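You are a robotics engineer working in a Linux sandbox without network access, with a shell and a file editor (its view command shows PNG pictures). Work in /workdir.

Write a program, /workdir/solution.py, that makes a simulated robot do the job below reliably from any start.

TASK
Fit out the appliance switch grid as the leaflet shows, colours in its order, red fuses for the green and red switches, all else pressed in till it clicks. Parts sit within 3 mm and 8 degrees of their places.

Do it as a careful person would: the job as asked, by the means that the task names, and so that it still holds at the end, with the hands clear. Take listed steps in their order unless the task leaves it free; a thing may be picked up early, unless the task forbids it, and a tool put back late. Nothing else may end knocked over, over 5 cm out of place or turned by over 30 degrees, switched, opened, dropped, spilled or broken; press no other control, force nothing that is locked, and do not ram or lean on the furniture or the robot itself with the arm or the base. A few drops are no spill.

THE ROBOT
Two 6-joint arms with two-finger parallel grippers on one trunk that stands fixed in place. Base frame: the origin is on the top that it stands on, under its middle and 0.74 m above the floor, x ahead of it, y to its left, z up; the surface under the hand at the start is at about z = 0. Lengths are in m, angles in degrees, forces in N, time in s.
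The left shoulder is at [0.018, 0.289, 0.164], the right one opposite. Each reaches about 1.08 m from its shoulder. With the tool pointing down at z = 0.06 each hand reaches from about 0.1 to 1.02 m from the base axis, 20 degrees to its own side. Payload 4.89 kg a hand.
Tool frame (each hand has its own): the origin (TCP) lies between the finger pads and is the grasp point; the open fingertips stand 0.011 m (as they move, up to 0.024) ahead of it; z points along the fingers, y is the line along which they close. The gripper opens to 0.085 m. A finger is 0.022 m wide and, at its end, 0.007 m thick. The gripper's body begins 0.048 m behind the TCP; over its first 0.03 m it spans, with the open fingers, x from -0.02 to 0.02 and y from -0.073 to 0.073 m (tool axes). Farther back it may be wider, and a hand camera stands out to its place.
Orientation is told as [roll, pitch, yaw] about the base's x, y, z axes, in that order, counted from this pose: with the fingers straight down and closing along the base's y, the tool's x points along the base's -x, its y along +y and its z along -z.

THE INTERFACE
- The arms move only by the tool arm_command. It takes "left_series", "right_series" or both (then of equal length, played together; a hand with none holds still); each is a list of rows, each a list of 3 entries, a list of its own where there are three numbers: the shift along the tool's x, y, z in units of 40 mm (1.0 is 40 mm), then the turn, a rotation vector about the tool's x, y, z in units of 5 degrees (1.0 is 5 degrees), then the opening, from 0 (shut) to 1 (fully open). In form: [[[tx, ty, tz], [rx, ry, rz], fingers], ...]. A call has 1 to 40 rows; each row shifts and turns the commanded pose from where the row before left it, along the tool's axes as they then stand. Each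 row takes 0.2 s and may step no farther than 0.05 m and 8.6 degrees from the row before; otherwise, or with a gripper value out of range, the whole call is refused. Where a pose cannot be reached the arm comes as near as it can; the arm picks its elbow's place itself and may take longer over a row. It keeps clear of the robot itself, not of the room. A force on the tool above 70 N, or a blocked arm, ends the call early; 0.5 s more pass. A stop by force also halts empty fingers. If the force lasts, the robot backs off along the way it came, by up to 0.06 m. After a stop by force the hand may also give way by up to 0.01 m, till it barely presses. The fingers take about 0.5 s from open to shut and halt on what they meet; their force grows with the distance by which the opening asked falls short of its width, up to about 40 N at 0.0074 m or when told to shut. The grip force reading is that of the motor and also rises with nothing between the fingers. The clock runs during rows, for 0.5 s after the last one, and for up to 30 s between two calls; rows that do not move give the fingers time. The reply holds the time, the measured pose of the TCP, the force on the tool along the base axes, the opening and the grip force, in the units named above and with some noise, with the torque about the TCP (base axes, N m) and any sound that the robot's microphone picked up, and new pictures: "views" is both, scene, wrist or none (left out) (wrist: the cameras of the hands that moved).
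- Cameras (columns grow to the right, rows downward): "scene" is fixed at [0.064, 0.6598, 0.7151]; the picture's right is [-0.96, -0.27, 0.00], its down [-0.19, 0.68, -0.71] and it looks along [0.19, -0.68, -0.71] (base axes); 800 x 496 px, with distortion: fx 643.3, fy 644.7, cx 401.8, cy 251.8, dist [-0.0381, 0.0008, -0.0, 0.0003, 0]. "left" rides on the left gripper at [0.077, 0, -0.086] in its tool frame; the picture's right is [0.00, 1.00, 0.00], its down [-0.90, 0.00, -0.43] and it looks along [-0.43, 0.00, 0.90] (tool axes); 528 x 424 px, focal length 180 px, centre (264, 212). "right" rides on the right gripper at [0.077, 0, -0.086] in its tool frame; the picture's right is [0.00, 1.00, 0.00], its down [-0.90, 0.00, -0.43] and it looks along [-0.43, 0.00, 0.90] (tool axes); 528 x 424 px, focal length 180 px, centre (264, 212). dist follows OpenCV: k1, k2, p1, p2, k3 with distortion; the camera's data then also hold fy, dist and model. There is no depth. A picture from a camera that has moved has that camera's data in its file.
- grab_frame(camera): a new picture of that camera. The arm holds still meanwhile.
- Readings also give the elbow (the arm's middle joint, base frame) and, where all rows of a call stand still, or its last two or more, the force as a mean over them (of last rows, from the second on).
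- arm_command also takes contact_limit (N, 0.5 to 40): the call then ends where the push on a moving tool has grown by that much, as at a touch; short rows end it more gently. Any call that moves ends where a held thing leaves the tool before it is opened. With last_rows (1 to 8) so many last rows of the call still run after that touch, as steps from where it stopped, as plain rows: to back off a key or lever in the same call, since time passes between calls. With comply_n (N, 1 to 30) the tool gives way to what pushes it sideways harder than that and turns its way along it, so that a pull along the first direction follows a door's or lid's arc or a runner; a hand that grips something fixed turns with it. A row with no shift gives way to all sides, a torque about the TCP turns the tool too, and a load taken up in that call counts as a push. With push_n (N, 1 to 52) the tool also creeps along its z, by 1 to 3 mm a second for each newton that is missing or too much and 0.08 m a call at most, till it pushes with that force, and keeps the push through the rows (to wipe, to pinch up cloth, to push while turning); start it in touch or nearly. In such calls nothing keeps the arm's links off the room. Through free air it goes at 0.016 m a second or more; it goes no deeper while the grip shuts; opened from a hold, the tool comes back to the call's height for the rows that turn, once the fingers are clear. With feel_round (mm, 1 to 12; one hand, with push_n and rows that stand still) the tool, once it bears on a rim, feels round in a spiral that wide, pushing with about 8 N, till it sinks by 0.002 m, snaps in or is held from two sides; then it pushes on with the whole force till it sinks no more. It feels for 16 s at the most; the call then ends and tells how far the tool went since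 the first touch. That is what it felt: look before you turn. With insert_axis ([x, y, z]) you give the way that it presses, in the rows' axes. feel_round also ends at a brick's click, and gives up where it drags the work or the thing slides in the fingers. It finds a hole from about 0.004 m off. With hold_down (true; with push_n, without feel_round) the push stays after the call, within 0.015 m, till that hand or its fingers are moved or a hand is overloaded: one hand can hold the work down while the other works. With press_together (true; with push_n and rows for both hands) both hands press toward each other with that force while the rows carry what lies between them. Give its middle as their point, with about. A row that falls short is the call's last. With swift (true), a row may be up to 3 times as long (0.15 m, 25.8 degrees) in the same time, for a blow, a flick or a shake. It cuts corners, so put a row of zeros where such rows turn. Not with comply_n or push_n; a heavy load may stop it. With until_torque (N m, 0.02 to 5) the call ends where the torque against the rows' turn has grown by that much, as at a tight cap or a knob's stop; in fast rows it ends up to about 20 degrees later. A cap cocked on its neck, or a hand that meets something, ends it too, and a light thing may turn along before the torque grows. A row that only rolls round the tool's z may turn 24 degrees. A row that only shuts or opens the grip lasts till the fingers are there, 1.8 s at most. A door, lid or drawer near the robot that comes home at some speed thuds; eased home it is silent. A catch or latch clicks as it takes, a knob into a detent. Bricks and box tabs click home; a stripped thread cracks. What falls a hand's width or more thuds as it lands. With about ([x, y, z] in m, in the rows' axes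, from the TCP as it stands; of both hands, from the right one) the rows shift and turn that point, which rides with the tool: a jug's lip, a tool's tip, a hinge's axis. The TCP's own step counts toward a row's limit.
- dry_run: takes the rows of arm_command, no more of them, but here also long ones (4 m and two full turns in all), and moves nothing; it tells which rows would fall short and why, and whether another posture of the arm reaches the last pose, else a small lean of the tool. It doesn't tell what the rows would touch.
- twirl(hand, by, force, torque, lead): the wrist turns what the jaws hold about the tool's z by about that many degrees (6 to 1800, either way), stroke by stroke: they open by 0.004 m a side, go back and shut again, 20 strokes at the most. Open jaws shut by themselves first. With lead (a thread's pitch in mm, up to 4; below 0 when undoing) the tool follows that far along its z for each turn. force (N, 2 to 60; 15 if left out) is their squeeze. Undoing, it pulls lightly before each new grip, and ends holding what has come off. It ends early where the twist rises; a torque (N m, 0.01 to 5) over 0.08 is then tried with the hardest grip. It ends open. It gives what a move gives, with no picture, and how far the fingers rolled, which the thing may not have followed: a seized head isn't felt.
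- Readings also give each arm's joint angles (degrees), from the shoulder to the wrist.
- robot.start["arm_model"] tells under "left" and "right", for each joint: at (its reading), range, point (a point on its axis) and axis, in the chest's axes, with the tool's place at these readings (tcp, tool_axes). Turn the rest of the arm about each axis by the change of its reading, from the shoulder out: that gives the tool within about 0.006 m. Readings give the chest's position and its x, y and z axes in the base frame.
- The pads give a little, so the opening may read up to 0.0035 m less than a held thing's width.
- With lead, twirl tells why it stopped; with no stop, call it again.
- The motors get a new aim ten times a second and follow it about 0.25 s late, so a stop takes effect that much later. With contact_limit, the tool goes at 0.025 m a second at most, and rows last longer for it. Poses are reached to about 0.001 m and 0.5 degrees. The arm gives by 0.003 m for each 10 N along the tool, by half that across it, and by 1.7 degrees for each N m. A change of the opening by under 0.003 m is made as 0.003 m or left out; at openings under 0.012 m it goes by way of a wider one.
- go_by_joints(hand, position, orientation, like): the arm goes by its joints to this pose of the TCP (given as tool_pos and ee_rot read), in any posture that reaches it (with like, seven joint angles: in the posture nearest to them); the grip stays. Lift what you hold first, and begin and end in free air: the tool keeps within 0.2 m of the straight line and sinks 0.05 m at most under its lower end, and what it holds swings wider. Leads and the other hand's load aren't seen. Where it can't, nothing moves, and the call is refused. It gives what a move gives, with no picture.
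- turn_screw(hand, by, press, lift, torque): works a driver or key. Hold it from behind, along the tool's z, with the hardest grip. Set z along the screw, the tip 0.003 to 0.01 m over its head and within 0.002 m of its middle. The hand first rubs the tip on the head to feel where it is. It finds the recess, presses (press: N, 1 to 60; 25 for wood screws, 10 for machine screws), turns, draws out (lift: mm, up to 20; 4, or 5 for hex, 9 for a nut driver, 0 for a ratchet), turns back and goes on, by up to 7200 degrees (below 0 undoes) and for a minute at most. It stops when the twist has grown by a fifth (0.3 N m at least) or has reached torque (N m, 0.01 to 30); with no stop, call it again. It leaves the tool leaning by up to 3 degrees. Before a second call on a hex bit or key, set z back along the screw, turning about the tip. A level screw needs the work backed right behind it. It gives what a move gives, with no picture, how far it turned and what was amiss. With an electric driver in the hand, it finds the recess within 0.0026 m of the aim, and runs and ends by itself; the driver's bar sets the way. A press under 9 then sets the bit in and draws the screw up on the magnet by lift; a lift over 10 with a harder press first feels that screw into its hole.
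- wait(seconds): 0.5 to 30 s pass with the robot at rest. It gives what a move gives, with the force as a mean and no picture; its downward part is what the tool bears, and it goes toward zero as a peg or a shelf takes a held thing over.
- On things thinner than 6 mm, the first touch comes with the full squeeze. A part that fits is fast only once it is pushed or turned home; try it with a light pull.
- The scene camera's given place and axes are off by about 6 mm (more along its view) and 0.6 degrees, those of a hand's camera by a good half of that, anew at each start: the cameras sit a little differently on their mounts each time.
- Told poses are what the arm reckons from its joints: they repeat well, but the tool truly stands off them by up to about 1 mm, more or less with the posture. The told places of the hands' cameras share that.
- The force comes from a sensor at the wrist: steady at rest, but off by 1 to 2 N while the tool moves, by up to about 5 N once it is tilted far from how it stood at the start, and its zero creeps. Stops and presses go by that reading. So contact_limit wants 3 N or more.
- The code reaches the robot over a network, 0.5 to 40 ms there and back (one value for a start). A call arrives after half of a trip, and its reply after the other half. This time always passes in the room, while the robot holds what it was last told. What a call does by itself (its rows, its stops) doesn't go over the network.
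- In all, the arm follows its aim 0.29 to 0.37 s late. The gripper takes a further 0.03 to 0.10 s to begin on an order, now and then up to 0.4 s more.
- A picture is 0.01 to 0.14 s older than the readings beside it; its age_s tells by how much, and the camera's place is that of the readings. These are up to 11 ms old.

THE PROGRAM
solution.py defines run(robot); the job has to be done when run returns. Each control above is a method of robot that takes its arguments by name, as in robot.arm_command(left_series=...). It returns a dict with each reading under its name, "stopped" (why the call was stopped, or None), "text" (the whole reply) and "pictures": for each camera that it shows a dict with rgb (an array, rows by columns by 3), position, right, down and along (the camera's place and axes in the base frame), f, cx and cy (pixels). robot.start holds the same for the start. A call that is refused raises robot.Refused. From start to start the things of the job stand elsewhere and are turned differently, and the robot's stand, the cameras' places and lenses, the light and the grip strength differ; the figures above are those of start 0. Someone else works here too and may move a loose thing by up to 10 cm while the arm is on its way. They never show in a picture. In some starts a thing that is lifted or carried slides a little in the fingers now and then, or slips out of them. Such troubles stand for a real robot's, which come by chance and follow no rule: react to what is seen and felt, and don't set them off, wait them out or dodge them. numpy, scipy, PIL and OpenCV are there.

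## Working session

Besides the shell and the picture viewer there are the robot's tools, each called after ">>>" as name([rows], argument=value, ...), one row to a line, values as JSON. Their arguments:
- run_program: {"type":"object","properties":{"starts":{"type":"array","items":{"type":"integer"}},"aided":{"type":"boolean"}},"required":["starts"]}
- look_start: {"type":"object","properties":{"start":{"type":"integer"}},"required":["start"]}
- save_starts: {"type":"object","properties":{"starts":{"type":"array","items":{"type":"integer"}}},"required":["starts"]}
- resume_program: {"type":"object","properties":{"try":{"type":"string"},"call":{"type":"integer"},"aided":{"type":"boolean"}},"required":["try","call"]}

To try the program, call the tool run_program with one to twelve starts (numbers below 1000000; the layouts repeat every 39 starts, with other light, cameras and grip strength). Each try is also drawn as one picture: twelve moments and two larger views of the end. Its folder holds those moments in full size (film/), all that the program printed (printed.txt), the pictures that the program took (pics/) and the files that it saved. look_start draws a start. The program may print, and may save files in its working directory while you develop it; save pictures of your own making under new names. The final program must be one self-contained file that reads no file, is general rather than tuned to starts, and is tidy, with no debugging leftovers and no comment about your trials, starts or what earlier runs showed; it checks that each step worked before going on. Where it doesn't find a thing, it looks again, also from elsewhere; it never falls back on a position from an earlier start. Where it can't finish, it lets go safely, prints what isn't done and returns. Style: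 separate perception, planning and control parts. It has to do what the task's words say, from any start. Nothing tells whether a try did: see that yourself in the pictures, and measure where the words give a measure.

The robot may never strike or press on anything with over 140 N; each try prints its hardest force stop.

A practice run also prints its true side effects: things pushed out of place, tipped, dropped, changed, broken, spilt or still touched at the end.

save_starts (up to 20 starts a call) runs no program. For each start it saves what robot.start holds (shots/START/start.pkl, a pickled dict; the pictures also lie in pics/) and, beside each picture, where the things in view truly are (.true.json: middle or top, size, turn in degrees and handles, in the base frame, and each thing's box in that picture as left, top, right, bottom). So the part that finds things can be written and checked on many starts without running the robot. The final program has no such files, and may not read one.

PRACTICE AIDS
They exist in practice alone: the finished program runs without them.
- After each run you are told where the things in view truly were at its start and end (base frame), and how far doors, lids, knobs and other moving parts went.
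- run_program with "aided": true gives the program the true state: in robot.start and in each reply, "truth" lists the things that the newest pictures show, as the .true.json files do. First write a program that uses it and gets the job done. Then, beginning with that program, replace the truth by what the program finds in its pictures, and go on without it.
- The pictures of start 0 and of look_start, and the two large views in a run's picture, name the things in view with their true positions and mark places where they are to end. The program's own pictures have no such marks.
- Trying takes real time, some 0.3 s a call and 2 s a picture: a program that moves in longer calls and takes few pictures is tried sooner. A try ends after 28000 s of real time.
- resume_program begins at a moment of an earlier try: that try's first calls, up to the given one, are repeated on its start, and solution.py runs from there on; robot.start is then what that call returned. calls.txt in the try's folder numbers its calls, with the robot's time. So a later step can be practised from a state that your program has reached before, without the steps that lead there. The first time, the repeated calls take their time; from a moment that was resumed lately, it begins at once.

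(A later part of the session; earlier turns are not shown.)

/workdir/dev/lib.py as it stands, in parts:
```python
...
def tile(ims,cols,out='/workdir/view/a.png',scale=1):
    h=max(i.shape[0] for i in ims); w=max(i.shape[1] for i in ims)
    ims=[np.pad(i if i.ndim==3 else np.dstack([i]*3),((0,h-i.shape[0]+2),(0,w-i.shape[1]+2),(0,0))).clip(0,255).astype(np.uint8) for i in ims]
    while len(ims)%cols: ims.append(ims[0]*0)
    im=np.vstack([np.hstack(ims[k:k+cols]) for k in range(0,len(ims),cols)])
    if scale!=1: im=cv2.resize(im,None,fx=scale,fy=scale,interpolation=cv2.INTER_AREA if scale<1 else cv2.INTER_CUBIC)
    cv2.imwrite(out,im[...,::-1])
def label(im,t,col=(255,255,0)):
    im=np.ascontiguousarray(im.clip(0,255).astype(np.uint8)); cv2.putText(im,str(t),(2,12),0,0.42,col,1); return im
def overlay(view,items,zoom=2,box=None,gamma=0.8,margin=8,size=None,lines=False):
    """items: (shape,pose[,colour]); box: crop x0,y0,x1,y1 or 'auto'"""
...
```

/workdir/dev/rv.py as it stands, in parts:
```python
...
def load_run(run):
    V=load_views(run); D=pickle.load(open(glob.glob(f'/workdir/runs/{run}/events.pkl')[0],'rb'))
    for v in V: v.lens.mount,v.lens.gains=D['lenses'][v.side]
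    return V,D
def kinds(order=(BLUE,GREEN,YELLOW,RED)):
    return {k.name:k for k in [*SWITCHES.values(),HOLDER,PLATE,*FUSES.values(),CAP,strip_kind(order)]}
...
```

>>> run_program(starts=[117,118,119,120,121,122,123,124,125,126])

```text
start 117: the program did not end by itself; ended at 166 s after 94 calls; force stops 0; side effects: none; picture: runs/020_start117/film.png
truly, at the start (base frame, m): blue fridge switch middle [0.247, 0.144, 0.025], turned -113.0 degrees; fuse holder middle [0.319, 0.125, 0.024], turned 38.0 degrees; fuse cap middle [0.487, -0.064, 0.009], turned 98.0 degrees; green hood switch middle [0.162, -0.102, 0.013], turned 58.0 degrees; fuse holder middle [0.171, -0.023, 0.012], turned 171.0 degrees; fuse cap middle [0.346, -0.2, 0.021], turned 76.0 degrees; yellow washer switch middle [0.245, 0.223, 0.034], turned -90.0 degrees; fuse holder middle [0.185, 0.157, 0.019], turned -180.0 degrees; fuse cap middle [0.308, -0.243, 0.021], turned -108.0 degrees; red hob switch middle [0.166, 0.064, 0.013], turned 124.0 degrees; fuse holder middle [0.184, 0.22, 0.019], turned -171.0 degrees; fuse cap middle [0.273, -0.232, 0.021], turned 159.0 degrees; cover plate middle [0.41, 0.16, 0.024], turned -90.0 degrees; cover plate middle [0.41, -0.24, 0.024], turned -90.0 degrees; name strip middle [0.478, 0.013, 0.007], turned 90.0 degrees; switch grid leaflet middle [0.63, -0.055, 0.133], turned -94.0 degrees
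truly, at the end (base frame, m): brown fuse middle [0.24, -0.207, 0.025], turned -90.0 degrees; red fuse middle [0.24, -0.165, 0.025], turned -90.0 degrees; brown fuse middle [0.24, -0.249, 0.025], turned -90.0 degrees; red fuse middle [0.24, -0.291, 0.025], turned -90.0 degrees; blue fridge switch middle [0.247, 0.144, 0.025], turned -113.0 degrees; fuse holder middle [0.319, 0.125, 0.024], turned 38.0 degrees; fuse cap middle [0.487, -0.064, 0.009], turned 98.0 degrees; green hood switch middle [0.162, -0.102, 0.013], turned 58.0 degrees; fuse holder middle [0.171, -0.023, 0.012], turned 171.0 degrees; fuse cap middle [0.346, -0.2, 0.021], turned 76.0 degrees; yellow washer switch middle [0.245, 0.223, 0.034], turned -90.0 degrees; fuse holder middle [0.185, 0.157, 0.019], turned -180.0 degrees; fuse cap middle [0.308, -0.243, 0.021], turned -108.0 degrees; red hob switch middle [0.166, 0.064, 0.013], turned 124.0 degrees; fuse holder middle [0.184, 0.22, 0.019], turned -171.0 degrees; fuse cap middle [0.273, -0.232, 0.021], turned 159.0 degrees

start 118: the program did not end by itself; ended at 161 s after 92 calls; force stops 0; side effects: none; picture: runs/020_start118/film.png
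truly, at the start (base frame, m): blue fridge switch middle [0.174, 0.104, 0.013], turned -84.0 degrees; fuse holder middle [0.325, 0.135, 0.031], turned -90.0 degrees; fuse cap middle [0.189, -0.114, 0.009], turned 170.0 degrees; green hood switch middle [0.269, 0.137, 0.025], turned -141.0 degrees; fuse holder middle [0.325, 0.181, 0.031], turned -90.0 degrees; fuse cap middle [0.477, -0.043, 0.009], turned -71.0 degrees; yellow washer switch middle [0.235, 0.313, 0.02], turned 87.0 degrees; fuse holder middle [0.153, 0.234, 0.012], turned 143.0 degrees; fuse cap middle [0.27, -0.201, 0.021], turned 126.0 degrees; red hob switch middle [0.178, 0.169, 0.018], turned 176.0 degrees; fuse holder middle [0.319, 0.297, 0.024], turned -153.0 degrees; fuse cap middle [0.333, -0.194, 0.021], turned 122.0 degrees; cover plate middle [0.41, 0.21, 0.024], turned -90.0 degrees; cover plate middle [0.41, -0.19, 0.024], turned -90.0 degrees; name strip middle [0.477, 0.142, 0.007], turned -87.0 degrees; switch grid leaflet middle [0.616, 0.014, 0.133], turned -93.0 degrees
truly, at the end (base frame, m): brown fuse middle [0.24, -0.157, 0.025], turned -90.0 degrees; red fuse middle [0.24, -0.115, 0.025], turned -90.0 degrees; brown fuse middle [0.24, -0.199, 0.025], turned -90.0 degrees; red fuse middle [0.24, -0.241, 0.025], turned -90.0 degrees; blue fridge switch middle [0.174, 0.104, 0.013], turned -84.0 degrees; fuse holder middle [0.325, 0.135, 0.031], turned -90.0 degrees; fuse cap middle [0.189, -0.114, 0.009], turned 170.0 degrees; green hood switch middle [0.269, 0.137, 0.025], turned -141.0 degrees; fuse holder middle [0.325, 0.181, 0.031], turned -90.0 degrees; fuse cap middle [0.477, -0.043, 0.009], turned -71.0 degrees; yellow washer switch middle [0.235, 0.313, 0.02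], turned 87.0 degrees; fuse cap middle [0.27, -0.201, 0.021], turned 126.0 degrees; red hob switch middle [0.178, 0.169, 0.018], turned 176.0 degrees; fuse holder middle [0.319, 0.297, 0.024], turned -153.0 degrees; fuse cap middle [0.333, -0.194, 0.021], turned 122.0 degrees; cover plate middle [0.41, 0.21, 0.024], turned -90.0 degrees

start 119: the program did not end by itself; ended at 157 s after 96 calls; force stops 0; side effects: none; picture: runs/020_start119/film.png
truly, at the start (base frame, m): brown fuse middle [0.24, -0.099, 0.025], turned -90.0 degrees; red fuse middle [0.24, -0.141, 0.025], turned -90.0 degrees; blue fridge switch middle [0.165, 0.18, 0.013], turned -20.0 degrees; fuse holder middle [0.318, 0.219, 0.024], turned -32.0 degrees; fuse cap middle [0.219, 0.231, 0.021], turned 115.0 degrees; green hood switch middle [0.489, 0.229, 0.013], turned 136.0 degrees; fuse holder middle [0.428, 0.025, 0.024], turned -2.0 degrees; fuse cap middle [0.273, -0.014, 0.021], turned -132.0 degrees; yellow washer switch middle [0.273, 0.349, 0.025], turned -4.0 degrees; fuse holder middle [0.176, 0.274, 0.012], turned -48.0 degrees; fuse cap middle [0.269, -0.107, 0.021], turned 110.0 degrees; red hob switch middle [0.264, 0.233, 0.025], turned 177.0 degrees; fuse holder middle [0.339, 0.417, 0.018], turned 86.0 degrees; fuse cap middle [0.306, -0.115, 0.021], turned 37.0 degrees; cover plate middle [0.41, 0.31, 0.024], turned -90.0 degrees; cover plate middle [0.41, -0.09, 0.024], turned -90.0 degrees
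truly, at the end (base frame, m): brown fuse middle [0.24, -0.057, 0.025], turned -90.0 degrees; brown fuse middle [0.24, -0.099, 0.025], turned -90.0 degrees; red fuse middle [0.24, -0.141, 0.025], turned -90.0 degrees; blue fridge switch middle [0.165, 0.18, 0.013], turned -20.0 degrees; fuse holder middle [0.318, 0.219, 0.024], turned -32.0 degrees; fuse cap middle [0.219, 0.231, 0.021], turned 115.0 degrees; green hood switch middle [0.489, 0.229, 0.013], turned 136.0 degrees; fuse holder middle [0.428, 0.025, 0.024], turned -2.0 degrees; fuse cap middle [0.273, -0.014, 0.021], turned -132.0 degrees; yellow washer switch middle [0.273, 0.349, 0.025], turned -4.0 degrees; fuse holder middle [0.176, 0.274, 0.012], turned -48.0 degrees; fuse cap middle [0.269, -0.107, 0.021], turned 110.0 degrees; red hob switch middle [0.264, 0.233, 0.025], turned 177.0 degrees; fuse holder middle [0.339, 0.417, 0.018], turned 86.0 degrees; fuse cap middle [0.306, -0.115, 0.021], turned 37.0 degrees; cover plate middle [0.41, 0.31, 0.024], turned -90.0 degrees

start 120: the program ran to its end; ended at 2546 s after 1074 calls; force stops 0; side effects: none; picture: runs/020_start120/film.png
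truly, at the start (base frame, m): brown fuse middle [0.24, -0.157, 0.025], turned -90.0 degrees; red fuse middle [0.24, -0.115, 0.025], turned -90.0 degrees; brown fuse middle [0.24, -0.199, 0.025], turned -90.0 degrees; red fuse middle [0.24, -0.241, 0.025], turned -90.0 degrees; blue fridge switch middle [0.25, 0.186, 0.025], turned -113.0 degrees; fuse holder middle [0.477, 0.001, 0.019], turned 10.0 degrees; fuse cap middle [0.521, -0.06, 0.008], turned -66.0 degrees; green hood switch middle [0.16, 0.046, 0.013], turned 93.0 degrees; fuse holder middle [0.488, 0.082, 0.012], turned -10.0 degrees; fuse cap middle [0.19, -0.106, 0.009], turned -135.0 degrees; yellow washer switch middle [0.242, 0.319, 0.018], turned 91.0 degrees; fuse holder middle [0.163, 0.098, 0.012], turned 136.0 degrees; fuse cap middle [0.282, -0.238, 0.021], turned 150.0 degrees; red hob switch middle [0.484, 0.23, 0.013], turned 19.0 degrees; fuse holder middle [0.295, 0.296, 0.024], turned 169.0 degrees; fuse cap middle [0.3, -0.197, 0.021], turned 79.0 degrees
truly, at the end (base frame, m): blue fridge switch middle [0.243, 0.051, 0.046], turned -90.0 degrees; fuse holder middle [0.339, -0.033, 0.043], turned 90.0 degrees; fuse cap middle [0.339, -0.033, 0.071], turned 132.0 degrees; green hood switch middle [0.243, 0.023, 0.046], turned -90.0 degrees; fuse holder middle [0.339, 0.051, 0.043], turned 90.0 degrees; fuse cap middle [0.339, -0.005, 0.071], turned -50.0 degrees; yellow washer switch middle [0.243, -0.005, 0.046], turned -90.0 degrees; fuse holder middle [0.339, -0.005, 0.043], turned -90.0 degrees; fuse cap middle [0.339, 0.023, 0.071], turned 96.0 degrees; red hob switch middle [0.243, -0.033, 0.046], turned 90.0 degrees; fuse holder middle [0.339, 0.023, 0.043], turned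 -90.0 degrees; fuse cap middle [0.339, 0.051, 0.071], turned 39.0 degrees; cover plate middle [0.243, 0.009, 0.056], turned -90.0 degrees; cover plate middle [0.339, 0.009, 0.056], turned -90.0 degrees; name strip middle [0.291, 0.009, 0.056], turned -90.0 degrees
All is fitted.

start 121: the program ran to its end; ended at 1084 s after 525 calls; force stops 0; side effects: none; picture: runs/020_start121/film.png
truly, at the start (base frame, m): brown fuse middle [0.24, -0.157, 0.025], turned -90.0 degrees; red fuse middle [0.24, -0.115, 0.025], turned -90.0 degrees; brown fuse middle [0.24, -0.199, 0.025], turned -90.0 degrees; blue fridge switch middle [0.245, 0.227, 0.034], turned -90.0 degrees; fuse holder middle [0.339, 0.174, 0.024], turned 20.0 degrees; fuse cap middle [0.453, -0.082, 0.021], turned 62.0 degrees; green hood switch middle [0.17, 0.145, 0.013], turned -20.0 degrees; fuse holder middle [0.169, 0.005, 0.012], turned -55.0 degrees; yellow washer switch middle [0.245, 0.294, 0.025], turned -30.0 degrees; fuse holder middle [0.325, 0.227, 0.031], turned -90.0 degrees; fuse cap middle [0.318, -0.188, 0.021], turned 12.0 degrees; red hob switch middle [0.277, 0.172, 0.025], turned 89.0 degrees; fuse holder middle [0.325, 0.273, 0.031], turned -90.0 degrees; fuse cap middle [0.351, -0.219, 0.021], turned 36.0 degrees; cover plate middle [0.41, 0.21, 0.024], turned -90.0 degrees; cover plate middle [0.41, -0.19, 0.024], turned -90.0 degrees
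truly, at the end (base frame, m): blue fridge switch middle [0.243, 0.053, 0.046], turned -90.0 degrees; fuse holder middle [0.339, -0.003, 0.043], turned 90.0 degrees; fuse cap middle [0.339, 0.053, 0.071], turned 128.0 degrees; green hood switch middle [0.243, 0.025, 0.046], turned -90.0 degrees; fuse holder middle [0.339, -0.031, 0.043], turned -90.0 degrees; fuse cap middle [0.339, -0.031, 0.071], turned -121.0 degrees; yellow washer switch middle [0.243, -0.003, 0.046], turned -90.0 degrees; fuse holder middle [0.339, 0.053, 0.043], turned -90.0 degrees; fuse cap middle [0.339, -0.003, 0.071], turned 77.0 degrees; red hob switch middle [0.243, -0.031, 0.046], turned -90.0 degrees; fuse holder middle [0.339, 0.025, 0.043], turned -90.0 degrees; fuse cap middle [0.339, 0.025, 0.071], turned 112.0 degrees; cover plate middle [0.339, 0.011, 0.056], turned -90.0 degrees; cover plate middle [0.243, 0.011, 0.056], turned -90.0 degrees; name strip middle [0.291, 0.011, 0.056], turned -90.0 degrees
All is fitted.

start 122: the program ran to its end; ended at 1368 s after 613 calls; force stops 0; side effects: none; picture: runs/020_start122/film.png
truly, at the start (base frame, m): brown fuse middle [0.24, -0.157, 0.025], turned -90.0 degrees; red fuse middle [0.24, -0.115, 0.025], turned -90.0 degrees; brown fuse middle [0.24, -0.199, 0.025], turned -90.0 degrees; red fuse middle [0.24, -0.241, 0.025], turned -90.0 degrees; blue fridge switch middle [0.181, 0.21, 0.017], turned 169.0 degrees; fuse holder middle [0.29, 0.168, 0.024], turned 140.0 degrees; fuse cap middle [0.478, 0.161, 0.009], turned 45.0 degrees; green hood switch middle [0.225, 0.115, 0.025], turned 166.0 degrees; fuse holder middle [0.174, 0.041, 0.012], turned 6.0 degrees; fuse cap middle [0.186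, -0.125, 0.009], turned -47.0 degrees; yellow washer switch middle [0.206, 0.313, 0.018], turned 89.0 degrees; fuse holder middle [0.478, 0.204, 0.017], turned -3.0 degrees; fuse cap middle [0.47, -0.244, 0.009], turned 89.0 degrees; red hob switch middle [0.343, 0.191, 0.025], turned -2.0 degrees; fuse holder middle [0.337, 0.241, 0.024], turned -96.0 degrees; fuse cap middle [0.315, -0.253, 0.021], turned -90.0 degrees
truly, at the end (base frame, m): blue fridge switch middle [0.243, 0.053, 0.046], turned 90.0 degrees; fuse holder middle [0.339, 0.024, 0.043], turned 89.0 degrees; fuse cap middle [0.339, 0.052, 0.071], turned -50.0 degrees; green hood switch middle [0.243, 0.024, 0.046], turned -90.0 degrees; fuse holder middle [0.339, -0.004, 0.043], turned -90.0 degrees; fuse cap middle [0.339, -0.004, 0.071], turned -138.0 degrees; yellow washer switch middle [0.243, -0.004, 0.046], turned -90.0 degrees; fuse holder middle [0.339, -0.032, 0.043], turned 90.0 degrees; fuse cap middle [0.339, -0.032, 0.071], turned 172.0 degrees; red hob switch middle [0.243, -0.031, 0.046], turned 90.0 degrees; fuse holder middle [0.339, 0.052, 0.043], turned -89.0 degrees; fuse cap middle [0.339, 0.024, 0.071], turned -2.0 degrees; cover plate middle [0.339, 0.01, 0.056], turned -90.0 degrees; cover plate middle [0.243, 0.011, 0.056], turned -90.0 degrees; name strip middle [0.291, 0.01, 0.056], turned -90.0 degrees
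All is fitted.

start 123: the program ran to its end; ended at 3628 s after 1564 calls; force stops 1, the hardest at 70 N; side effects: none; picture: runs/020_start123/film.png
truly, at the start (base frame, m): blue fridge switch middle [0.421, 0.279, 0.021], turned -15.0 degrees; fuse holder middle [0.275, 0.185, 0.031], turned -90.0 degrees; fuse cap middle [0.387, -0.029, 0.021], turned 33.0 degrees; green hood switch middle [0.196, 0.21, 0.025], turned -98.0 degrees; fuse cap middle [0.155, -0.113, 0.021], turned -111.0 degrees; yellow washer switch middle [0.209, 0.344, 0.025], turned -148.0 degrees; fuse holder middle [0.125, 0.165, 0.012], turned -79.0 degrees; fuse cap middle [0.231, -0.183, 0.021], turned -169.0 degrees; red hob switch middle [0.286, 0.24, 0.025], turned -56.0 degrees; fuse holder middle [0.278, 0.337, 0.024], turned -123.0 degrees; fuse cap middle [0.256, -0.146, 0.021], turned 3.0 degrees; cover plate middle [0.36, 0.26, 0.024], turned -90.0 degrees; cover plate middle [0.36, -0.14, 0.024], turned -90.0 degrees; name strip middle [0.395, 0.106, 0.019], turned 91.0 degrees; blue work t-shirt middle [0.328, 0.529, 0.054], its own corners (two of the hem, then the upper outer ends) [[0.417, 0.5, 0.002], [0.368, 0.518, 0.001], [0.431, 0.59, 0.016], [0.401, 0.572, 0.005]], the middle of its top edge [0.298, 0.534, 0.098], 10% lying open; switch grid leaflet middle [0.586, 0.035, 0.133], turned -96.0 degrees
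truly, at the end (base frame, m): brown fuse middle [0.289, 0.103, 0.064], turned -123.0 degrees; red fuse middle [0.371, -0.151, 0.015], turned -7.0 degrees; brown fuse middle [0.289, 0.047, 0.064], turned -111.0 degrees; red fuse middle [0.323, -0.14, 0.025], turned 150.0 degrees; blue fridge switch middle [0.193, 0.103, 0.046], turned 90.0 degrees; fuse holder middle [0.289, 0.103, 0.043], turned -90.0 degrees; fuse cap middle [0.387, -0.029, 0.021], turned 33.0 degrees; green hood switch middle [0.193, 0.075, 0.046], turned -90.0 degrees; fuse holder middle [0.289, 0.019, 0.043], turned 89.0 degrees; fuse cap middle [0.155, -0.113, 0.021], turned -111.0 degrees; yellow washer switch middle [0.193, 0.047, 0.046], turned -90.0 degrees; fuse holder middle [0.289, 0.047, 0.043], turned -90.0 degrees; fuse cap middle [0.231, -0.183, 0.021], turned -169.0 degrees; red hob switch middle [0.193, 0.019, 0.046], turned 90.0 degrees; fuse holder middle [0.289, 0.075, 0.043], turned -90.0 degrees; fuse cap middle [0.256, -0.146, 0.021], turned 2.0 degrees
Stopping: the red fuse could not be fitted
Not fitted: red fuse, brown fuse, red fuse, fuse cap, fuse cap, fuse cap, fuse cap, name strip

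start 124: the simulator could not run this start; take another

start 125: the program ran to its end; ended at 490 s after 229 calls; force stops 0; side effects: none; picture: runs/020_start125/film.png
truly, at the start (base frame, m): blue fridge switch middle [0.252, 0.282, 0.025], turned -86.0 degrees; fuse holder middle [0.373, 0.172, 0.024], turned 111.0 degrees; fuse cap middle [0.226, -0.033, 0.021], turned 12.0 degrees; green hood switch middle [0.376, 0.045, 0.025], turned -98.0 degrees; fuse holder middle [0.112, 0.126, 0.012], turned -153.0 degrees; fuse cap middle [0.43, 0.054, 0.009], turned 166.0 degrees; yellow washer switch middle [0.173, 0.379, 0.025], turned 83.0 degrees; fuse holder middle [0.104, 0.282, 0.012], turned 54.0 degrees; fuse cap middle [0.154, -0.08, 0.021], turned -19.0 degrees; red hob switch middle [0.103, 0.196, 0.013], turned 123.0 degrees; fuse holder middle [0.256, 0.394, 0.024], turned -178.0 degrees; fuse cap middle [0.163, -0.146, 0.021], turned 98.0 degrees; cover plate middle [0.36, 0.31, 0.024], turned -90.0 degrees; cover plate middle [0.36, -0.09, 0.024], turned -90.0 degrees; name strip middle [0.39, 0.116, 0.019], turned 2.0 degrees; blue work t-shirt middle [0.328, 0.579, 0.054], its own corners (two of the hem, then the upper outer ends) [[0.417, 0.55, 0.002], [0.368, 0.568, 0.001], [0.431, 0.64, 0.016], [0.401, 0.622, 0.005]], the middle of its top edge [0.298, 0.584, 0.098], 10% lying open
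truly, at the end (base frame, m): blue fridge switch middle [0.193, 0.153, 0.046], turned 90.0 degrees; fuse holder middle [0.373, 0.172, 0.024], turned 111.0 degrees; fuse cap middle [0.226, -0.033, 0.021], turned 12.0 degrees; green hood switch middle [0.193, 0.124, 0.046], turned -90.0 degrees; fuse holder middle [0.112, 0.126, 0.012], turned -153.0 degrees; fuse cap middle [0.43, 0.054, 0.009], turned 166.0 degrees; yellow washer switch middle [0.173, 0.379, 0.025], turned 83.0 degrees; fuse holder middle [0.104, 0.282, 0.012], turned 54.0 degrees; fuse cap middle [0.154, -0.08, 0.021], turned -19.0 degrees; red hob switch middle [0.193, 0.068, 0.046], turned -90.0 degrees; fuse holder middle [0.256, 0.394, 0.024], turned -178.0 degrees; fuse cap middle [0.163, -0.146, 0.021], turned 98.0 degrees; cover plate middle [0.36, 0.31, 0.024], turned -90.0 degrees; cover plate middle [0.36, -0.09, 0.024], turned -90.0 degrees; name strip middle [0.39, 0.116, 0.019], turned 2.0 degrees
Stopping: the yellow switch could not be fitted
Not fitted: yellow switch, fuse holder, fuse holder, fuse holder, fuse holder, cover plate, cover plate, brown fuse, red fuse, brown fuse, red fuse, fuse cap, fuse cap, fuse cap, fuse cap, name strip

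start 126: the simulator could not run this start; take another
```

```bash
cd /workdir; for s in 117 118 119; do ls runs/020_start$s | tr '\n' ' '; tail -n 3 runs/020_start$s/printed.txt; tail -n 2 runs/020_start$s/log.txt | cut -c1-200; tail -n 2 runs/020_start$s/calls.txt | cut -c1-200; done; free -m; cat /sys/fs/cgroup/memory.max /sys/fs/cgroup/memory.events 2>/dev/null; df -h . | tail -1
```

```text
calls.txt film film.png log.txt pics printed.txt solution.py 93 165.1 s dry_run
94 166.3 s arm_command
calls.txt film film.png log.txt pics printed.txt solution.py 91 156.1 s dry_run
92 161.3 s arm_command
calls.txt film film.png log.txt pics printed.txt solution.py 95 149.3 s dry_run
96 157.1 s arm_command
               total        used        free      shared  buff/cache   available
Mem:            3984         312        3726          13         138        3671
Swap:              0           0           0
/dev/vda        252G  4.5G   77G   6% /
```

```bash
cd /workdir; for s in 120 121 122 123 125; do echo == $s; grep '!!\|left the tool\|thud\|PUTDOWN\|DRAG' runs/020_start$s/log.txt | cut -c1-130; done
```

```text
== 120
[256 531s 1128r p80] !! Trying again: there is no free way
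[256 531s 1128r p80] PUTDOWN right
[346 732s 1380r p107]    text: stopped in row 5 (left hand): the held thing left the tool
[346 732s 1380r p107] !! Trying again: stopped in row 5 (left hand): the held thing left the tool; the commanded pose is now the m
[433 901s 1661r p135]    text: stopped in row 8 (right hand): the held thing left the tool
[433 901s 1661r p135] !! Trying again: stopped in row 8 (right hand): the held thing left the tool; the commanded pose is now the 
[433 901s 1661r p135] PUTDOWN right
[577 1243s 2140r p189]    text: stopped in row 3 (left hand): the held thing left the tool
[612 1322s 2271r p200] !! Trying again: the red fuse is not in its place
[693 1551s 2603r p229] !! Trying again: the red fuse is not in its place
[725 1616s 2951r p243] DRAG 338.6 17.4 64.7 -65.5 -74.4 -73.7
[731 1659s 2990r p243] !! Trying again: the red fuse had to be drawn into the open
[818 1872s 3438r p279]    text: stopped in row 1 (left hand): the held thing left the tool
[825 1886s 3461r p280] !! Trying again: the red fuse does not find its way in
[825 1886s 3461r p280] PUTDOWN right
[988 2367s 4661r p336] !! Trying again: the other hand cannot take the fuse cap
[988 2367s 4661r p336] PUTDOWN right
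[1074 2546s 4891r p362] !! All is fitted.
== 121
[330 657s 1454r p99]    text: stopped in row 2 (right hand): the held thing left the tool
[356 708s 1532r p105]    text: stopped in row 3 (left hand): the held thing left the tool
[525 1084s 2090r p153] !! All is fitted.
== 122
[167 315s 885r p62] !! Trying again: the other hand cannot take the yellow switch
[167 315s 885r p62] PUTDOWN right
[410 833s 1645r p123]    text: stopped in row 3 (right hand): the held thing left the tool
[613 1368s 2434r p177] !! All is fitted.
== 123
[297 578s 1273r p91] !! Trying again: the fingers did not get the fuse holder
[335 661s 1366r p105] !! Trying again: the fingers did not get the fuse holder
[373 749s 1476r p119] !! Trying again: the fingers did not get the fuse holder
[535 1140s 1963r p194] !! Trying again: the fingers did not get the fuse holder
[666 1449s 2385r p240]    text: stopped in row 3 (right hand): the held thing left the tool
[727 1594s 2611r p257] !! Trying again: the red fuse is not in its place
[837 1866s 2915r p305] !! Trying again: the brown fuse is not in its place
[885 1980s 3059r p324] !! Trying again: the red fuse is not in its place
[959 2187s 3402r p355] !! Trying again: the red fuse does not find its way in
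[959 2187s 3402r p355] PUTDOWN left
[1006 2302s 3538r p370] !! Trying again: the fingers did not get the brown fuse
[1080 2482s 4068r p403]    text: stopped in row 1 (right hand): the held thing left the tool
[1082 2486s 4073r p403] !! Trying again: the fingers did not get the red fuse
[1148 2622s 4575r p435] DRAG 228.2 116.7 51.7 58.2 60.4 -72.4
[1148 2622s 4575r p435] !! Trying again: the red fuse cannot be reached
[1148 2622s 4626r p435] DRAG 188.5 -208.0 14.3 3.4 90.0 3.4
[1148 2622s 4626r p435] !! Trying again: the brown fuse cannot be reached
[1148 2622s 4845r p435] DRAG 228.2 116.7 51.7 58.2 60.4 -72.4
[1148 2622s 4845r p435] !! Trying again: the red fuse cannot be reached
[1148 2622s 5076r p435] DRAG 344.8 -151.1 15.2 69.3 -67.2 63.2
[1156 2673s 5123r p435] !! Trying again: the red fuse had to be drawn into the open
[1222 2802s 5357r p467] DRAG 189.0 -208.1 14.4 4.0 89.9 3.8
[1222 2802s 5357r p467] !! Trying again: the brown fuse cannot be reached
[1230 2846s 5573r p468] !! Trying again: the fingers did not get the red fuse
[1298 2980s 5947r p500] DRAG 190.7 27.9 63.9 -2.5 90.0 -3.4
[1298 2980s 5947r p500] !! Trying again: the red fuse cannot be reached
[1298 2980s 5985r p500] DRAG 190.1 -208.4 17.3 5.5 89.9 6.3
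[1298 2980s 5985r p500] !! Trying again: the brown fuse cannot be reached
[1298 2980s 6173r p500] DRAG 190.7 27.9 63.9 -2.5 90.0 -3.4
[1298 2980s 6173r p500] !! Trying again: the red fuse cannot be reached
[1298 2980s 6364r p500] DRAG 362.9 -151.5 15.2 73.7 66.3 -73.6
[1306 3030s 6428r p500] !! Trying again: the red fuse had to be drawn into the open
[1372 3158s 6673r p532] DRAG 189.7 -208.3 14.1 4.4 89.9 3.2
[1372 3158s 6673r p532] !! Trying again: the brown fuse cannot be reached
[1382 3210s 6934r p533] !! Trying again: the fingers did not get the red fuse
[1448 3339s 7285r p565] DRAG 228.1 114.0 54.3 71.5 66.2 -67.0
[1448 3339s 7285r p565] !! Trying again: the red fuse cannot be reached
[1448 3339s 7333r p565] DRAG 188.4 -208.6 13.1 126.1 -1.7 126.1
[1448 3339s 7333r p565] !! Trying again: the brown fuse cannot be reached
[1448 3339s 7533r p565] DRAG 228.1 114.0 54.3 71.5 66.2 -67.0
[1448 3339s 7533r p565] !! Trying again: the red fuse cannot be reached
[1448 3339s 7730r p565] DRAG 363.7 -151.2 15.2 74.3 67.4 -77.7
[1456 3388s 7788r p565] !! Trying again: the red fuse had to be drawn into the open
[1522 3516s 8028r p597] DRAG 188.6 -208.5 13.5 -126.9 3.3 -126.9
[1522 3516s 8028r p597] !! Trying again: the brown fuse cannot be reached
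[1553 3606s 8218r p603] !! Trying again: the other hand cannot take the red fuse
[1553 3606s 8218r p603] !! Stopping: the red fuse could not be fitted
[1553 3606s 8218r p603] PUTDOWN right
[1564 3628s 8255r p603] !! Not fitted: red fuse, brown fuse, red fuse, fuse cap, fuse cap, fuse cap, fuse cap, name strip
== 125
[103 191s 691r p44] !! Trying again: the fingers did not get the blue switch
[164 318s 842r p65] DRAG 173.1 379.3 25.6 -7.3 -120.6 125.5
[164 318s 842r p65] !! Trying again: the yellow switch cannot be reached
[225 453s 1037r p79] DRAG 174.3 380.0 25.6 -7.4 -120.6 125.5
[225 453s 1037r p79] !! Trying again: the yellow switch cannot be reached
[225 453s 1045r p79] DRAG 174.3 380.0 25.6 -7.4 -120.6 125.5
[225 453s 1045r p79] !! Trying again: the yellow switch cannot be reached
[225 453s 1053r p79] DRAG 174.3 380.0 25.6 -7.4 -120.6 125.5
[225 453s 1053r p79] !! Trying again: the yellow switch cannot be reached
[225 453s 1064r p79] DRAG 174.3 380.0 25.6 -7.4 -120.6 125.5
[225 453s 1064r p79] !! Trying again: the yellow switch cannot be reached
[225 453s 1078r p79] DRAG 174.3 380.0 25.6 -7.4 -120.6 125.5
[225 453s 1079r p79] !! Trying again: the yellow switch cannot be reached
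[225 453s 1087r p79] DRAG 174.3 380.0 25.6 -7.4 -120.6 125.5
[225 453s 1087r p79] !! Trying again: the yellow switch cannot be reached
[225 453s 1096r p79] DRAG 174.3 380.0 25.6 -7.4 -120.6 125.5
[225 453s 1096r p79] !! Trying again: the yellow switch cannot be reached
[225 453s 1096r p79] !! Stopping: the yellow switch could not be fitted
[229 490s 1121r p79] !! Not fitted: yellow switch, fuse holder, fuse holder, fuse holder, fuse holder, cover plate, cover plate, b
```

```bash
cd /workdir; dmesg 2>/dev/null | grep -i -m6 'out of memory\|killed process' | cut -c1-200; sed -n '/^\[5[5-9][0-9] /,/^\[830 /p' runs/020_start120/log.txt | cut -c1-150 | sed -n 1,95p
```

```text
[550 1185s 2061r p183]    text: heard: snap
[551 1187s 2064r p183]   push 50  went 0.1 0.2 -1.6 0.0 0.2 0.1 F 1 -1 5 z 83.4 83.7
[553 1190s 2070r p184]   pressed True
[553 1190s 2071r p184] PICK cover plate left at 409.4 209.7 25.2 0.1 0.1 179.8 w 58.2 open 72.2 merit 53 tilt 0
[558 1202s 2081r p185]   confirm cover plate 0.80 d 0.8 0.3 0.1 -0.0 -0.1 0.2
[560 1207s 2084r p185]   feel left 0.1 -0.2 -0.1 0.2 -0.1 -0.0 F 0 -0 1
[561 1209s 2087r p185]   shut 58.1 F -0 -0 0
[562 1212s 2091r p186]   fit_held cover plate 0.69 d -0.3 -0.2 0.2 0.0 0.1 -0.1
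[562 1212s 2091r p186] INSERT cover plate left -48.0 0.0 56.0 0 grasp 0.0 -0.2 17.6 127.2 -127.3 -0.1
[564 1215s 2096r p187]   fit_held cover plate 0.64 d 0.1 0.3 0.1 -0.0 0.0 0.1
[565 1218s 2099r p188]   fit_held cover plate 0.59 d 0.2 -0.3 -0.3 0.1 0.1 -0.0
[565 1218s 2100r p188]   board d 1.2 0.1 0.5 0.1 0.1 0.2
[567 1224s 2107r p188]    text: stopped in row 9 (left hand): touch
[567 1224s 2107r p188]   feel left 0.1 -0.2 2.9 -0.1 -0.1 0.0 F 0 0 2
[569 1227s 2114r p188]   push 12  went 0.2 -0.1 -0.1 0.0 0.0 0.0 F -0 0 2 z 75.7 75.8
[571 1230s 2118r p189]   clicked False
[571 1230s 2119r p189]   board d 0.1 -0.2 0.6 0.0 0.1 0.0
[571 1230s 2119r p189]   confirm cover plate 0.79 d 0.2 0.1 1.8 -0.4 0.1 -0.2
[571 1230s 2119r p189] PRESS
[574 1237s 2126r p189]   feel left 0.1 -0.3 0.7 -0.1 -0.0 -0.0 F -1 -0 3
[576 1241s 2137r p189]    text: heard: snap
[577 1243s 2140r p189]    text: stopped in row 3 (left hand): the held thing left the tool
[577 1243s 2140r p189]   push 50  went 1.0 0.1 -1.1 -0.0 0.1 -0.0 F -0 -0 1 z 84.0 84.1
[579 1246s 2143r p190]   pressed True
[579 1246s 2150r p190] PICK brown fuse left at 240.9 -157.3 24.4 -0.0 0.0 179.5 w 6.3 open 20.3 merit 53 tilt 0
[582 1257s 2158r p191]   confirm brown fuse 0.39 d 0.5 -0.4 -0.0 0.0 0.0 0.0
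[584 1262s 2162r p191]   feel left 0.2 -0.5 0.0 -0.2 0.2 0.1 F 0 0 1
[585 1264s 2164r p191]   shut 6.3 F 0 -0 1
[586 1266s 2169r p192]   fit_held brown fuse 0.42 d 0.9 -0.1 2.5 -0.0 -9.0 -0.0
[586 1266s 2169r p192] INSERT brown fuse left 48.0 42.0 63.5 0 grasp 1.4 -0.1 31.6 -151.6 87.6 -11.9
[588 1270s 2175r p193]   fit_held brown fuse 0.50 d -0.1 -0.1 -0.1 0.0 0.0 0.0
[589 1272s 2178r p194]   fit_held brown fuse 0.45 d -0.2 0.0 -0.1 0.0 0.0 0.0
[589 1272s 2180r p194]   board d -0.6 -0.9 0.1 -0.1 0.3 -0.1
[591 1277s 2188r p194]    text: stopped in row 8 (left hand): touch
[591 1277s 2188r p194]   feel left 0.7 -0.1 9.2 0.1 -0.1 -0.2 F 0 -0 2
[592 1280s 2197r p194]    text: the left tool went since the first touch: [-0.0001, 0.0002, -0.0097] | stopped in row 5 (left hand): it sank and bears
[592 1280s 2197r p194]   push 10 {'feel_round': 3} went -0.2 0.1 -9.9 -0.5 0.5 -0.0 F 0 -1 2 z 92.5 92.5
[594 1283s 2206r p194]   push 5  went 0.1 0.0 -0.1 -0.1 0.0 -0.0 F -0 -0 1 z 92.4 93.2
[596 1286s 2211r p195]   clicked False
[596 1286s 2212r p195]   board d 0.1 0.1 -0.1 -0.1 0.3 0.1
[596 1286s 2212r p195]   confirm brown fuse 0.73 d -0.0 -0.0 0.2 0.1 -0.3 0.0
[596 1286s 2216r p195] PICK red fuse left at 240.1 -115.9 24.4 -0.0 0.0 -0.5 w 6.3 open 20.3 merit 53 tilt 0
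[599 1295s 2223r p196]   confirm red fuse 0.47 d 0.5 0.0 -0.0 0.0 -0.0 0.0
[601 1300s 2227r p196]   feel left 0.0 -0.5 0.7 -0.0 0.1 0.0 F -0 -1 1
[602 1301s 2229r p196]   shut 6.3 F -0 -1 1
[603 1304s 2234r p197]   fit_held red fuse 0.55 d -0.1 0.1 0.0 0.0 3.2 -0.0
[603 1304s 2234r p197] INSERT red fuse left 48.0 14.0 63.5 0 grasp 0.3 0.1 29.9 -88.6 -153.4 2.5
[605 1307s 2239r p198]   fit_held red fuse 0.67 d -0.1 0.1 -0.1 -0.0 0.0 0.0
[606 1309s 2243r p199]   fit_held red fuse 0.41 d -0.1 0.1 -0.1 0.0 0.0 -0.0
[606 1309s 2245r p199]   board d 0.3 0.5 0.5 -0.1 0.4 -0.0
[608 1316s 2255r p199]   feel left -0.1 -0.2 0.5 -0.2 -0.0 -0.3 F -1 0 4
[610 1319s 2264r p199]   push 5  went 0.0 0.0 0.0 0.0 0.0 0.0 F -1 -0 1 z 92.9 92.9
[612 1322s 2268r p200]   clicked False
[612 1322s 2271r p200]   board d -0.1 -0.3 0.2 -0.1 0.3 -0.0
[612 1322s 2271r p200]   confirm red fuse 0.31 d 0.0 -0.1 2.7 0.1 -0.3 -0.0
[612 1322s 2271r p200] !! Trying again: the red fuse is not in its place
[620 1342s 2291r p203]   board d -0.4 0.3 1.4 0.1 0.2 0.0
[644 1388s 2356r p214] update 11 views [ 0.21 -0.11] [0.47 0.15] 23s lost [] new [('red fuse', '333.5 19.7 70.1 143.7 36.9 -66.0')]
[644 1388s 2358r p214] PICK brown fuse left at 240.0 -199.6 24.4 0.0 0.0 0.7 w 6.3 open 20.3 merit 53 tilt 0
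[647 1418s 2378r p215]   confirm brown fuse 0.35 d 0.4 -0.0 -0.0 -0.0 -0.0 -0.0
[649 1424s 2382r p215]   feel left 0.1 -0.1 0.3 -0.0 -0.1 -0.1 F 0 -1 1
[650 1425s 2384r p215]   shut 5.9 F -0 -1 1
[651 1428s 2389r p216]   fit_held brown fuse 0.51 d 0.1 -0.1 -0.3 -0.0 5.3 0.0
[651 1428s 2389r p216] INSERT brown fuse left 48.0 -14.0 63.5  grasp 0.2 -0.1 29.2 -87.7 -151.8 4.1
[653 1431s 2394r p217]   fit_held brown fuse 0.51 d -0.1 -0.1 -0.1 0.0 0.0 -0.0
[654 1433s 2397r p218]   fit_held brown fuse 0.43 d -0.1 -0.1 -0.1 -0.0 0.0 0.0
[654 1433s 2399r p218]   board d 0.5 0.2 0.8 -0.1 0.4 -0.0
[656 1439s 2407r p218]   feel left 0.2 -0.1 0.9 -0.1 0.1 -0.1 F -0 -0 1
[658 1442s 2414r p218]   push 5  went 0.0 0.0 0.0 0.0 0.0 0.0 F -0 -1 0 z 92.8 92.8
[660 1445s 2418r p219]   clicked False
[660 1445s 2420r p219]   board d 0.1 0.1 0.9 -0.1 0.3 -0.0
[660 1445s 2420r p219]   confirm brown fuse 0.30 d 0.0 -0.0 0.4 0.1 -0.3 -0.0
[660 1445s 2425r p219] PICK red fuse left at 240.5 -241.2 24.4 0.0 0.0 2.2 w 6.3 open 20.3 merit 52 tilt 0
[663 1456s 2433r p220]   confirm red fuse 0.17 d 0.4 0.1 -0.0 -0.0 -0.0 0.0
[665 1461s 2437r p220]   feel left 0.4 0.4 -0.4 0.1 0.1 0.1 F 0 -0 1
[666 1462s 2439r p220]   shut 6.3 F -0 -0 1
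[667 1465s 2444r p221]   fit_held red fuse 0.39 d -0.1 -0.1 -0.1 0.0 0.0 -0.0
[667 1465s 2444r p221] INSERT red fuse left 48.0 -42.0 63.5  grasp -0.3 -0.1 28.5 -90.0 -155.9 0.0
[669 1468s 2450r p222]   fit_held red fuse 0.43 d 0.2 -0.0 0.2 -0.0 -0.0 -0.0
[670 1471s 2454r p223]   fit_held red fuse 0.45 d -0.3 -0.2 -0.2 -0.0 -0.0 -0.0
[670 1471s 2455r p223]   board d 0.1 -0.2 0.9 0.0 0.3 -0.0
[672 1476s 2462r p223]   feel left -0.1 -0.5 -0.2 0.3 0.1 0.0 F -0 -0 2
[674 1479s 2471r p223]   push 5  went 0.0 0.0 0.0 0.0 -0.1 -0.0 F -0 -1 1 z 91.4 91.4
[676 1482s 2474r p224]   clicked False
[676 1482s 2476r p224]   board d -0.2 0.2 0.8 0.1 0.3 -0.0
[676 1482s 2476r p224]   confirm red fuse 0.55 d -0.0 -0.1 1.7 -0.1 -0.3 -0.0
[676 1482s 2522r p224] PICK red fuse left at 334.0 20.0 70.1 143.8 36.8 -66.0 w 6.3 open 13.3 merit 27 tilt 51
[679 1519s 2546r p225]   confirm red fuse 0.49 d -0.3 -0.1 0.0 0.0 -0.0 -0.9
[681 1524s 2551r p225]   feel left -0.3 -0.6 0.3 0.2 -0.1 0.1 F -0 -0 -0
[682 1526s 2553r p225]   shut 6.3 F -0 -0 -0
[683 1528s 2558r p226]   fit_held red fuse 0.13 d -0.6 0.2 -1.5 -0.0 1.4 0.0
[683 1528s 2558r p226] INSERT red fuse left 48.0 14.0 63.5 0 grasp -0.5 0.0 28.8 -0.0 0.0 -180.0
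[685 1534s 2566r p227]   fit_held red fuse 0.38 d 2.1 0.0 4.2 -0.0 -2.8 -0.0
[686 1536s 2569r p228]   fit_held red fuse 0.36 d -4.3 -0.1 -10.0 -0.0 8.4 0.0
[686 1536s 2571r p228]   board d -0.2 -0.5 0.4 -0.1 0.3 -0.0
```

```bash
cd /workdir; f(){ awk -v a=$2 -v b=$3 '{c=substr($1,2)+0} c>=a && c<=b' runs/$1/log.txt | grep -v ' board d\|clicked' | sed 's/ [0-9]*s [0-9]*r / /' | cut -c1-${4:-140}; }; f 020_start123 285 297; f 020_start123 328 335; f 020_start123 366 373;  f 020_start123 526 535; f 020_start123 700 960
```

```text
[286 p89]    text: heard: snap
[287 p89]   push 45  went 0.3 -0.3 -13.2 0.1 0.0 0.0 F -0 -2 2 z 77.7 77.7
[289 p90]   confirm fuse holder 0.69 d 0.1 0.0 -0.2 -0.1 0.2 -0.1
[289 p90] PICK fuse holder left at 104.4 263.2 12.7 47.3 88.6 96.2 w 32.0 open 52.0 merit 30 tilt 23
[292 p91]   confirm fuse holder 0.39 d 0.2 0.4 -0.0 0.1 0.1 -0.3
[294 p91]   feel left -0.2 0.0 0.1 0.0 0.2 0.1 F 0 1 2
[295 p91]   shut 33.6 F -0 1 2
[297 p91] !! Trying again: the fingers did not get the fuse holder
[330 p105]   confirm fuse holder 0.48 d 0.7 0.2 -0.0 0.1 0.2 0.1
[332 p105]   feel left 0.3 0.0 -0.1 -0.3 0.0 0.2 F -0 0 2
[333 p105]   shut 33.6 F -0 1 2
[335 p105] !! Trying again: the fingers did not get the fuse holder
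[368 p119]   confirm fuse holder 0.45 d 0.5 0.4 -0.0 0.1 0.0 0.5
[370 p119]   feel left 0.4 0.1 -0.2 -0.2 0.1 -0.1 F -0 1 1
[371 p119]   shut 33.6 F -0 1 1
[373 p119] !! Trying again: the fingers did not get the fuse holder
[527 p193] update 42 views [ 0.03 -0.48] [0.58 0.6 ] 37s lost [] new [('fuse holder', '146.1 20.8 46.5 124.7 124.6 3.7')]
[527 p193] PICK fuse holder right at 146.1 20.8 46.5 124.7 124.6 3.7 w 32.0 open 46.0 merit 39 tilt 4
[530 p194]   confirm fuse holder 0.18 d -1.8 0.9 -0.0 0.0 0.2 -1.4
[532 p194]   feel left -0.2 -1.0 -0.4 -0.3 0.1 -0.0 F 1 1 1
[533 p194]   shut 0.0 F 1 0 1
[535 p194] !! Trying again: the fingers did not get the fuse holder
[700 p249]   fit_held brown fuse 0.26 d -0.9 0.1 -1.1 -0.0 -5.2 -0.0
[700 p249] INSERT brown fuse left 48.0 42.0 63.5 0 grasp -0.1 0.1 28.0 87.7 152.0 3.9
[702 p250]   fit_held brown fuse 0.34 d 1.3 0.1 2.6 0.0 -1.7 0.0
[703 p251]   fit_held brown fuse 0.20 d 0.1 0.1 0.1 0.0 -0.0 0.0
[705 p251]    text: stopped in row 6 (left hand): touch
[705 p251]   feel left -0.4 0.3 11.0 0.1 0.1 0.0 F -2 -0 1
[706 p251]    text: the left tool went since the first touch: [0.0013, 0.0024, -0.0116] | stopped in row 5 (left hand): it sank and bears ag
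[706 p251]   push 10 {'feel_round': 3} went 1.2 2.3 -11.7 -0.3 -0.3 0.1 F -1 0 1 z 92.0 92.0
[708 p251]   push 5  went 0.0 -0.1 0.0 0.1 0.1 0.0 F -1 0 0 z 92.0 92.0
[710 p252]   confirm brown fuse 0.55 d 0.1 -0.1 1.7 0.0 -0.2 -0.0
[710 p252] PICK red fuse left at 190.5 -63.9 24.4 0.0 0.0 -0.3 w 6.3 open 20.3 merit 53 tilt 0
[713 p253]   confirm red fuse 0.10 d -1.1 0.7 -0.0 -0.0 -0.0 0.0
[715 p253]   feel left -0.2 -0.6 -0.2 -0.1 -0.1 -0.1 F -1 0 -1
[716 p253]   shut 6.4 F -1 0 -1
[717 p254]   fit_held red fuse 0.45 d -0.3 0.1 -0.4 -0.0 -4.4 -0.0
[717 p254] INSERT red fuse left 48.0 14.0 63.5 0 grasp -0.0 0.1 28.5 88.1 152.5 3.4
[719 p255]   fit_held red fuse 0.61 d -0.6 0.2 -1.1 0.0 4.2 -0.0
[720 p256]   fit_held red fuse 0.41 d -0.1 0.2 -0.4 0.0 3.5 -0.0
[722 p256]    text: stopped in row 5 (left hand): touch
[722 p256]   feel left -0.0 0.1 13.7 0.1 0.1 0.2 F -1 0 0
[723 p256]    text: the left tool went since the first touch: [0.0018, 0.0024, -0.0115] | stopped in row 5 (left hand): it sank and bears ag
[723 p256]   push 10 {'feel_round': 3} went 1.7 2.3 -11.4 -0.2 0.3 -0.3 F -1 0 -0 z 91.8 91.8
[725 p256]   push 5  went 0.1 -0.1 0.0 -0.0 -0.0 -0.1 F -2 0 -1 z 91.8 91.8
[727 p257]   confirm red fuse 0.41 d -0.0 -0.2 3.6 0.0 -0.2 0.0
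[727 p257] !! Trying again: the red fuse is not in its place
[759 p271] update 11 views [ 0.16 -0.06] [0.42 0.2 ] 21s lost ['red fuse'] new []
[819 p300] update 29 views [ 0.05 -0.33] [0.5  0.45] 34s lost [] new [('red fuse', '228.2 114.1 51.9 76.1 78.4 -65.3')]
[819 p300] PICK brown fuse left at 190.1 -148.8 24.4 0.0 -0.0 -1.4 w 6.3 open 20.3 merit 53 tilt 0
[824 p301]   confirm brown fuse 0.23 d -0.5 0.8 -0.0 -0.0 0.0 -0.0
[826 p301]   feel left -0.4 -0.0 0.1 -0.0 0.1 -0.1 F -1 1 -1
[827 p301]   shut 6.4 F 0 1 -1
[828 p302]   fit_held brown fuse 0.39 d -0.4 0.2 -0.4 -0.0 -0.5 -0.0
[828 p302] INSERT brown fuse left 48.0 -14.0 63.5  grasp -0.5 0.2 28.8 89.8 155.5 0.4
[830 p303]   fit_held brown fuse 0.53 d -0.6 0.2 -1.0 0.0 2.7 -0.0
[831 p304]   fit_held brown fuse 0.37 d 0.0 0.1 0.0 0.0 0.0 -0.0
[833 p304]   feel left 0.2 0.0 0.9 -0.3 0.3 0.1 F -1 -1 2
[835 p304]   push 5  went -0.2 -0.2 0.0 0.3 -0.2 0.0 F -2 -2 2 z 91.7 91.7
[837 p305]   confirm brown fuse 0.30 d -0.2 -0.2 3.3 -0.1 -0.1 -0.0
[837 p305] !! Trying again: the brown fuse is not in its place
[869 p319] update 11 views [ 0.16 -0.08] [0.42 0.18] 19s lost ['red fuse'] new [('brown fuse', '163.7 -24.2 12.4 125.5 -3.5 125.6')]
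[869 p319] PICK red fuse left at 189.9 -191.5 24.4 0.0 0.0 1.9 w 6.3 open 20.3 merit 53 tilt 0
[872 p320]   confirm red fuse 0.20 d 0.7 0.2 -0.0 -0.0 -0.0 0.0
[874 p320]   feel left 0.3 0.5 0.1 -0.0 -0.1 0.1 F -1 0 -1
[875 p320]   shut 6.4 F -1 1 -1
[876 p321]   fit_held red fuse 0.50 d -0.2 0.1 -1.0 0.0 4.1 -0.0
[876 p321] INSERT red fuse left 48.0 -42.0 63.5  grasp -0.6 0.1 28.2 -88.2 -152.8 3.1
[878 p322]   fit_held red fuse 0.57 d -0.0 0.3 -0.0 0.0 0.0 -0.0
[879 p323]   fit_held red fuse 0.47 d -0.1 0.1 -0.0 0.0 -0.0 -0.0
[881 p323]   feel left -0.2 0.0 0.8 -0.1 0.0 -0.2 F -2 1 2
[883 p323]   push 5  went 0.1 0.0 0.0 0.0 0.0 0.0 F -2 1 2 z 92.2 92.2
[885 p324]   confirm red fuse 0.40 d 0.0 -0.1 3.0 -0.1 -0.1 -0.0
[885 p324] !! Trying again: the red fuse is not in its place
[917 p338] update 11 views [ 0.1  -0.02] [0.36 0.24] 18s lost ['red fuse'] new [('red fuse', '290.4 16.2 65.3 42.3 -19.0 127.8')]
[949 p352] update 11 views [ 0.16 -0.11] [0.42 0.15] 34s lost [] new [('red fuse', '283.8 70.3 70.8 24.0 -126.3 21.9')]
[949 p352] PICK red fuse left at 283.8 70.3 70.8 24.0 -126.3 21.9 w 6.3 open 20.3 merit 28 tilt 53
[952 p353]   confirm red fuse 0.46 d 0.9 1.0 -0.0 0.0 -0.1 0.9
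[954 p353]   feel left 0.4 0.3 -0.6 -0.1 -0.1 -0.0 F -2 -3 -3
[955 p353]   shut 6.4 F -2 -3 -3
[956 p354]   fit_held red fuse 0.19 d -1.7 -0.0 -2.0 0.0 -5.8 0.0
[956 p354] INSERT red fuse left 48.0 14.0 63.5 0 grasp -1.4 -0.0 26.5 -0.8 -5.7 15.0
[958 p355]   fit_held red fuse 0.40 d -6.1 0.1 -14.6 -0.0 2.3 -0.0
[959 p355] !! Trying again: the red fuse does not find its way in
[959 p355] PUTDOWN left
```

```bash
cd /workdir/dev; python - <<'E'
from rv import *
V,D=load_run('020_start123')
K=kinds(); ims=[]
for e in D['events']:
    if e[0] in('held','confirm') and e[2][0] in [252,257,305,324,249,250,251,254,255,256,91,194]:
        v=V[e[2][0]]; k=K[e[1]]
        a=overlay(v,[(k.shape,e[5])],box='auto',size=250,margin=10); b=overlay(v,[(k.shape,e[5],(0,0,0))],box='auto',size=250,margin=10)
        ims.append(label(a,f'{e[2][0]} {e[0]} {e[6]:.2f}'))
tile(ims,6)
E
```

```text
(no output)
```

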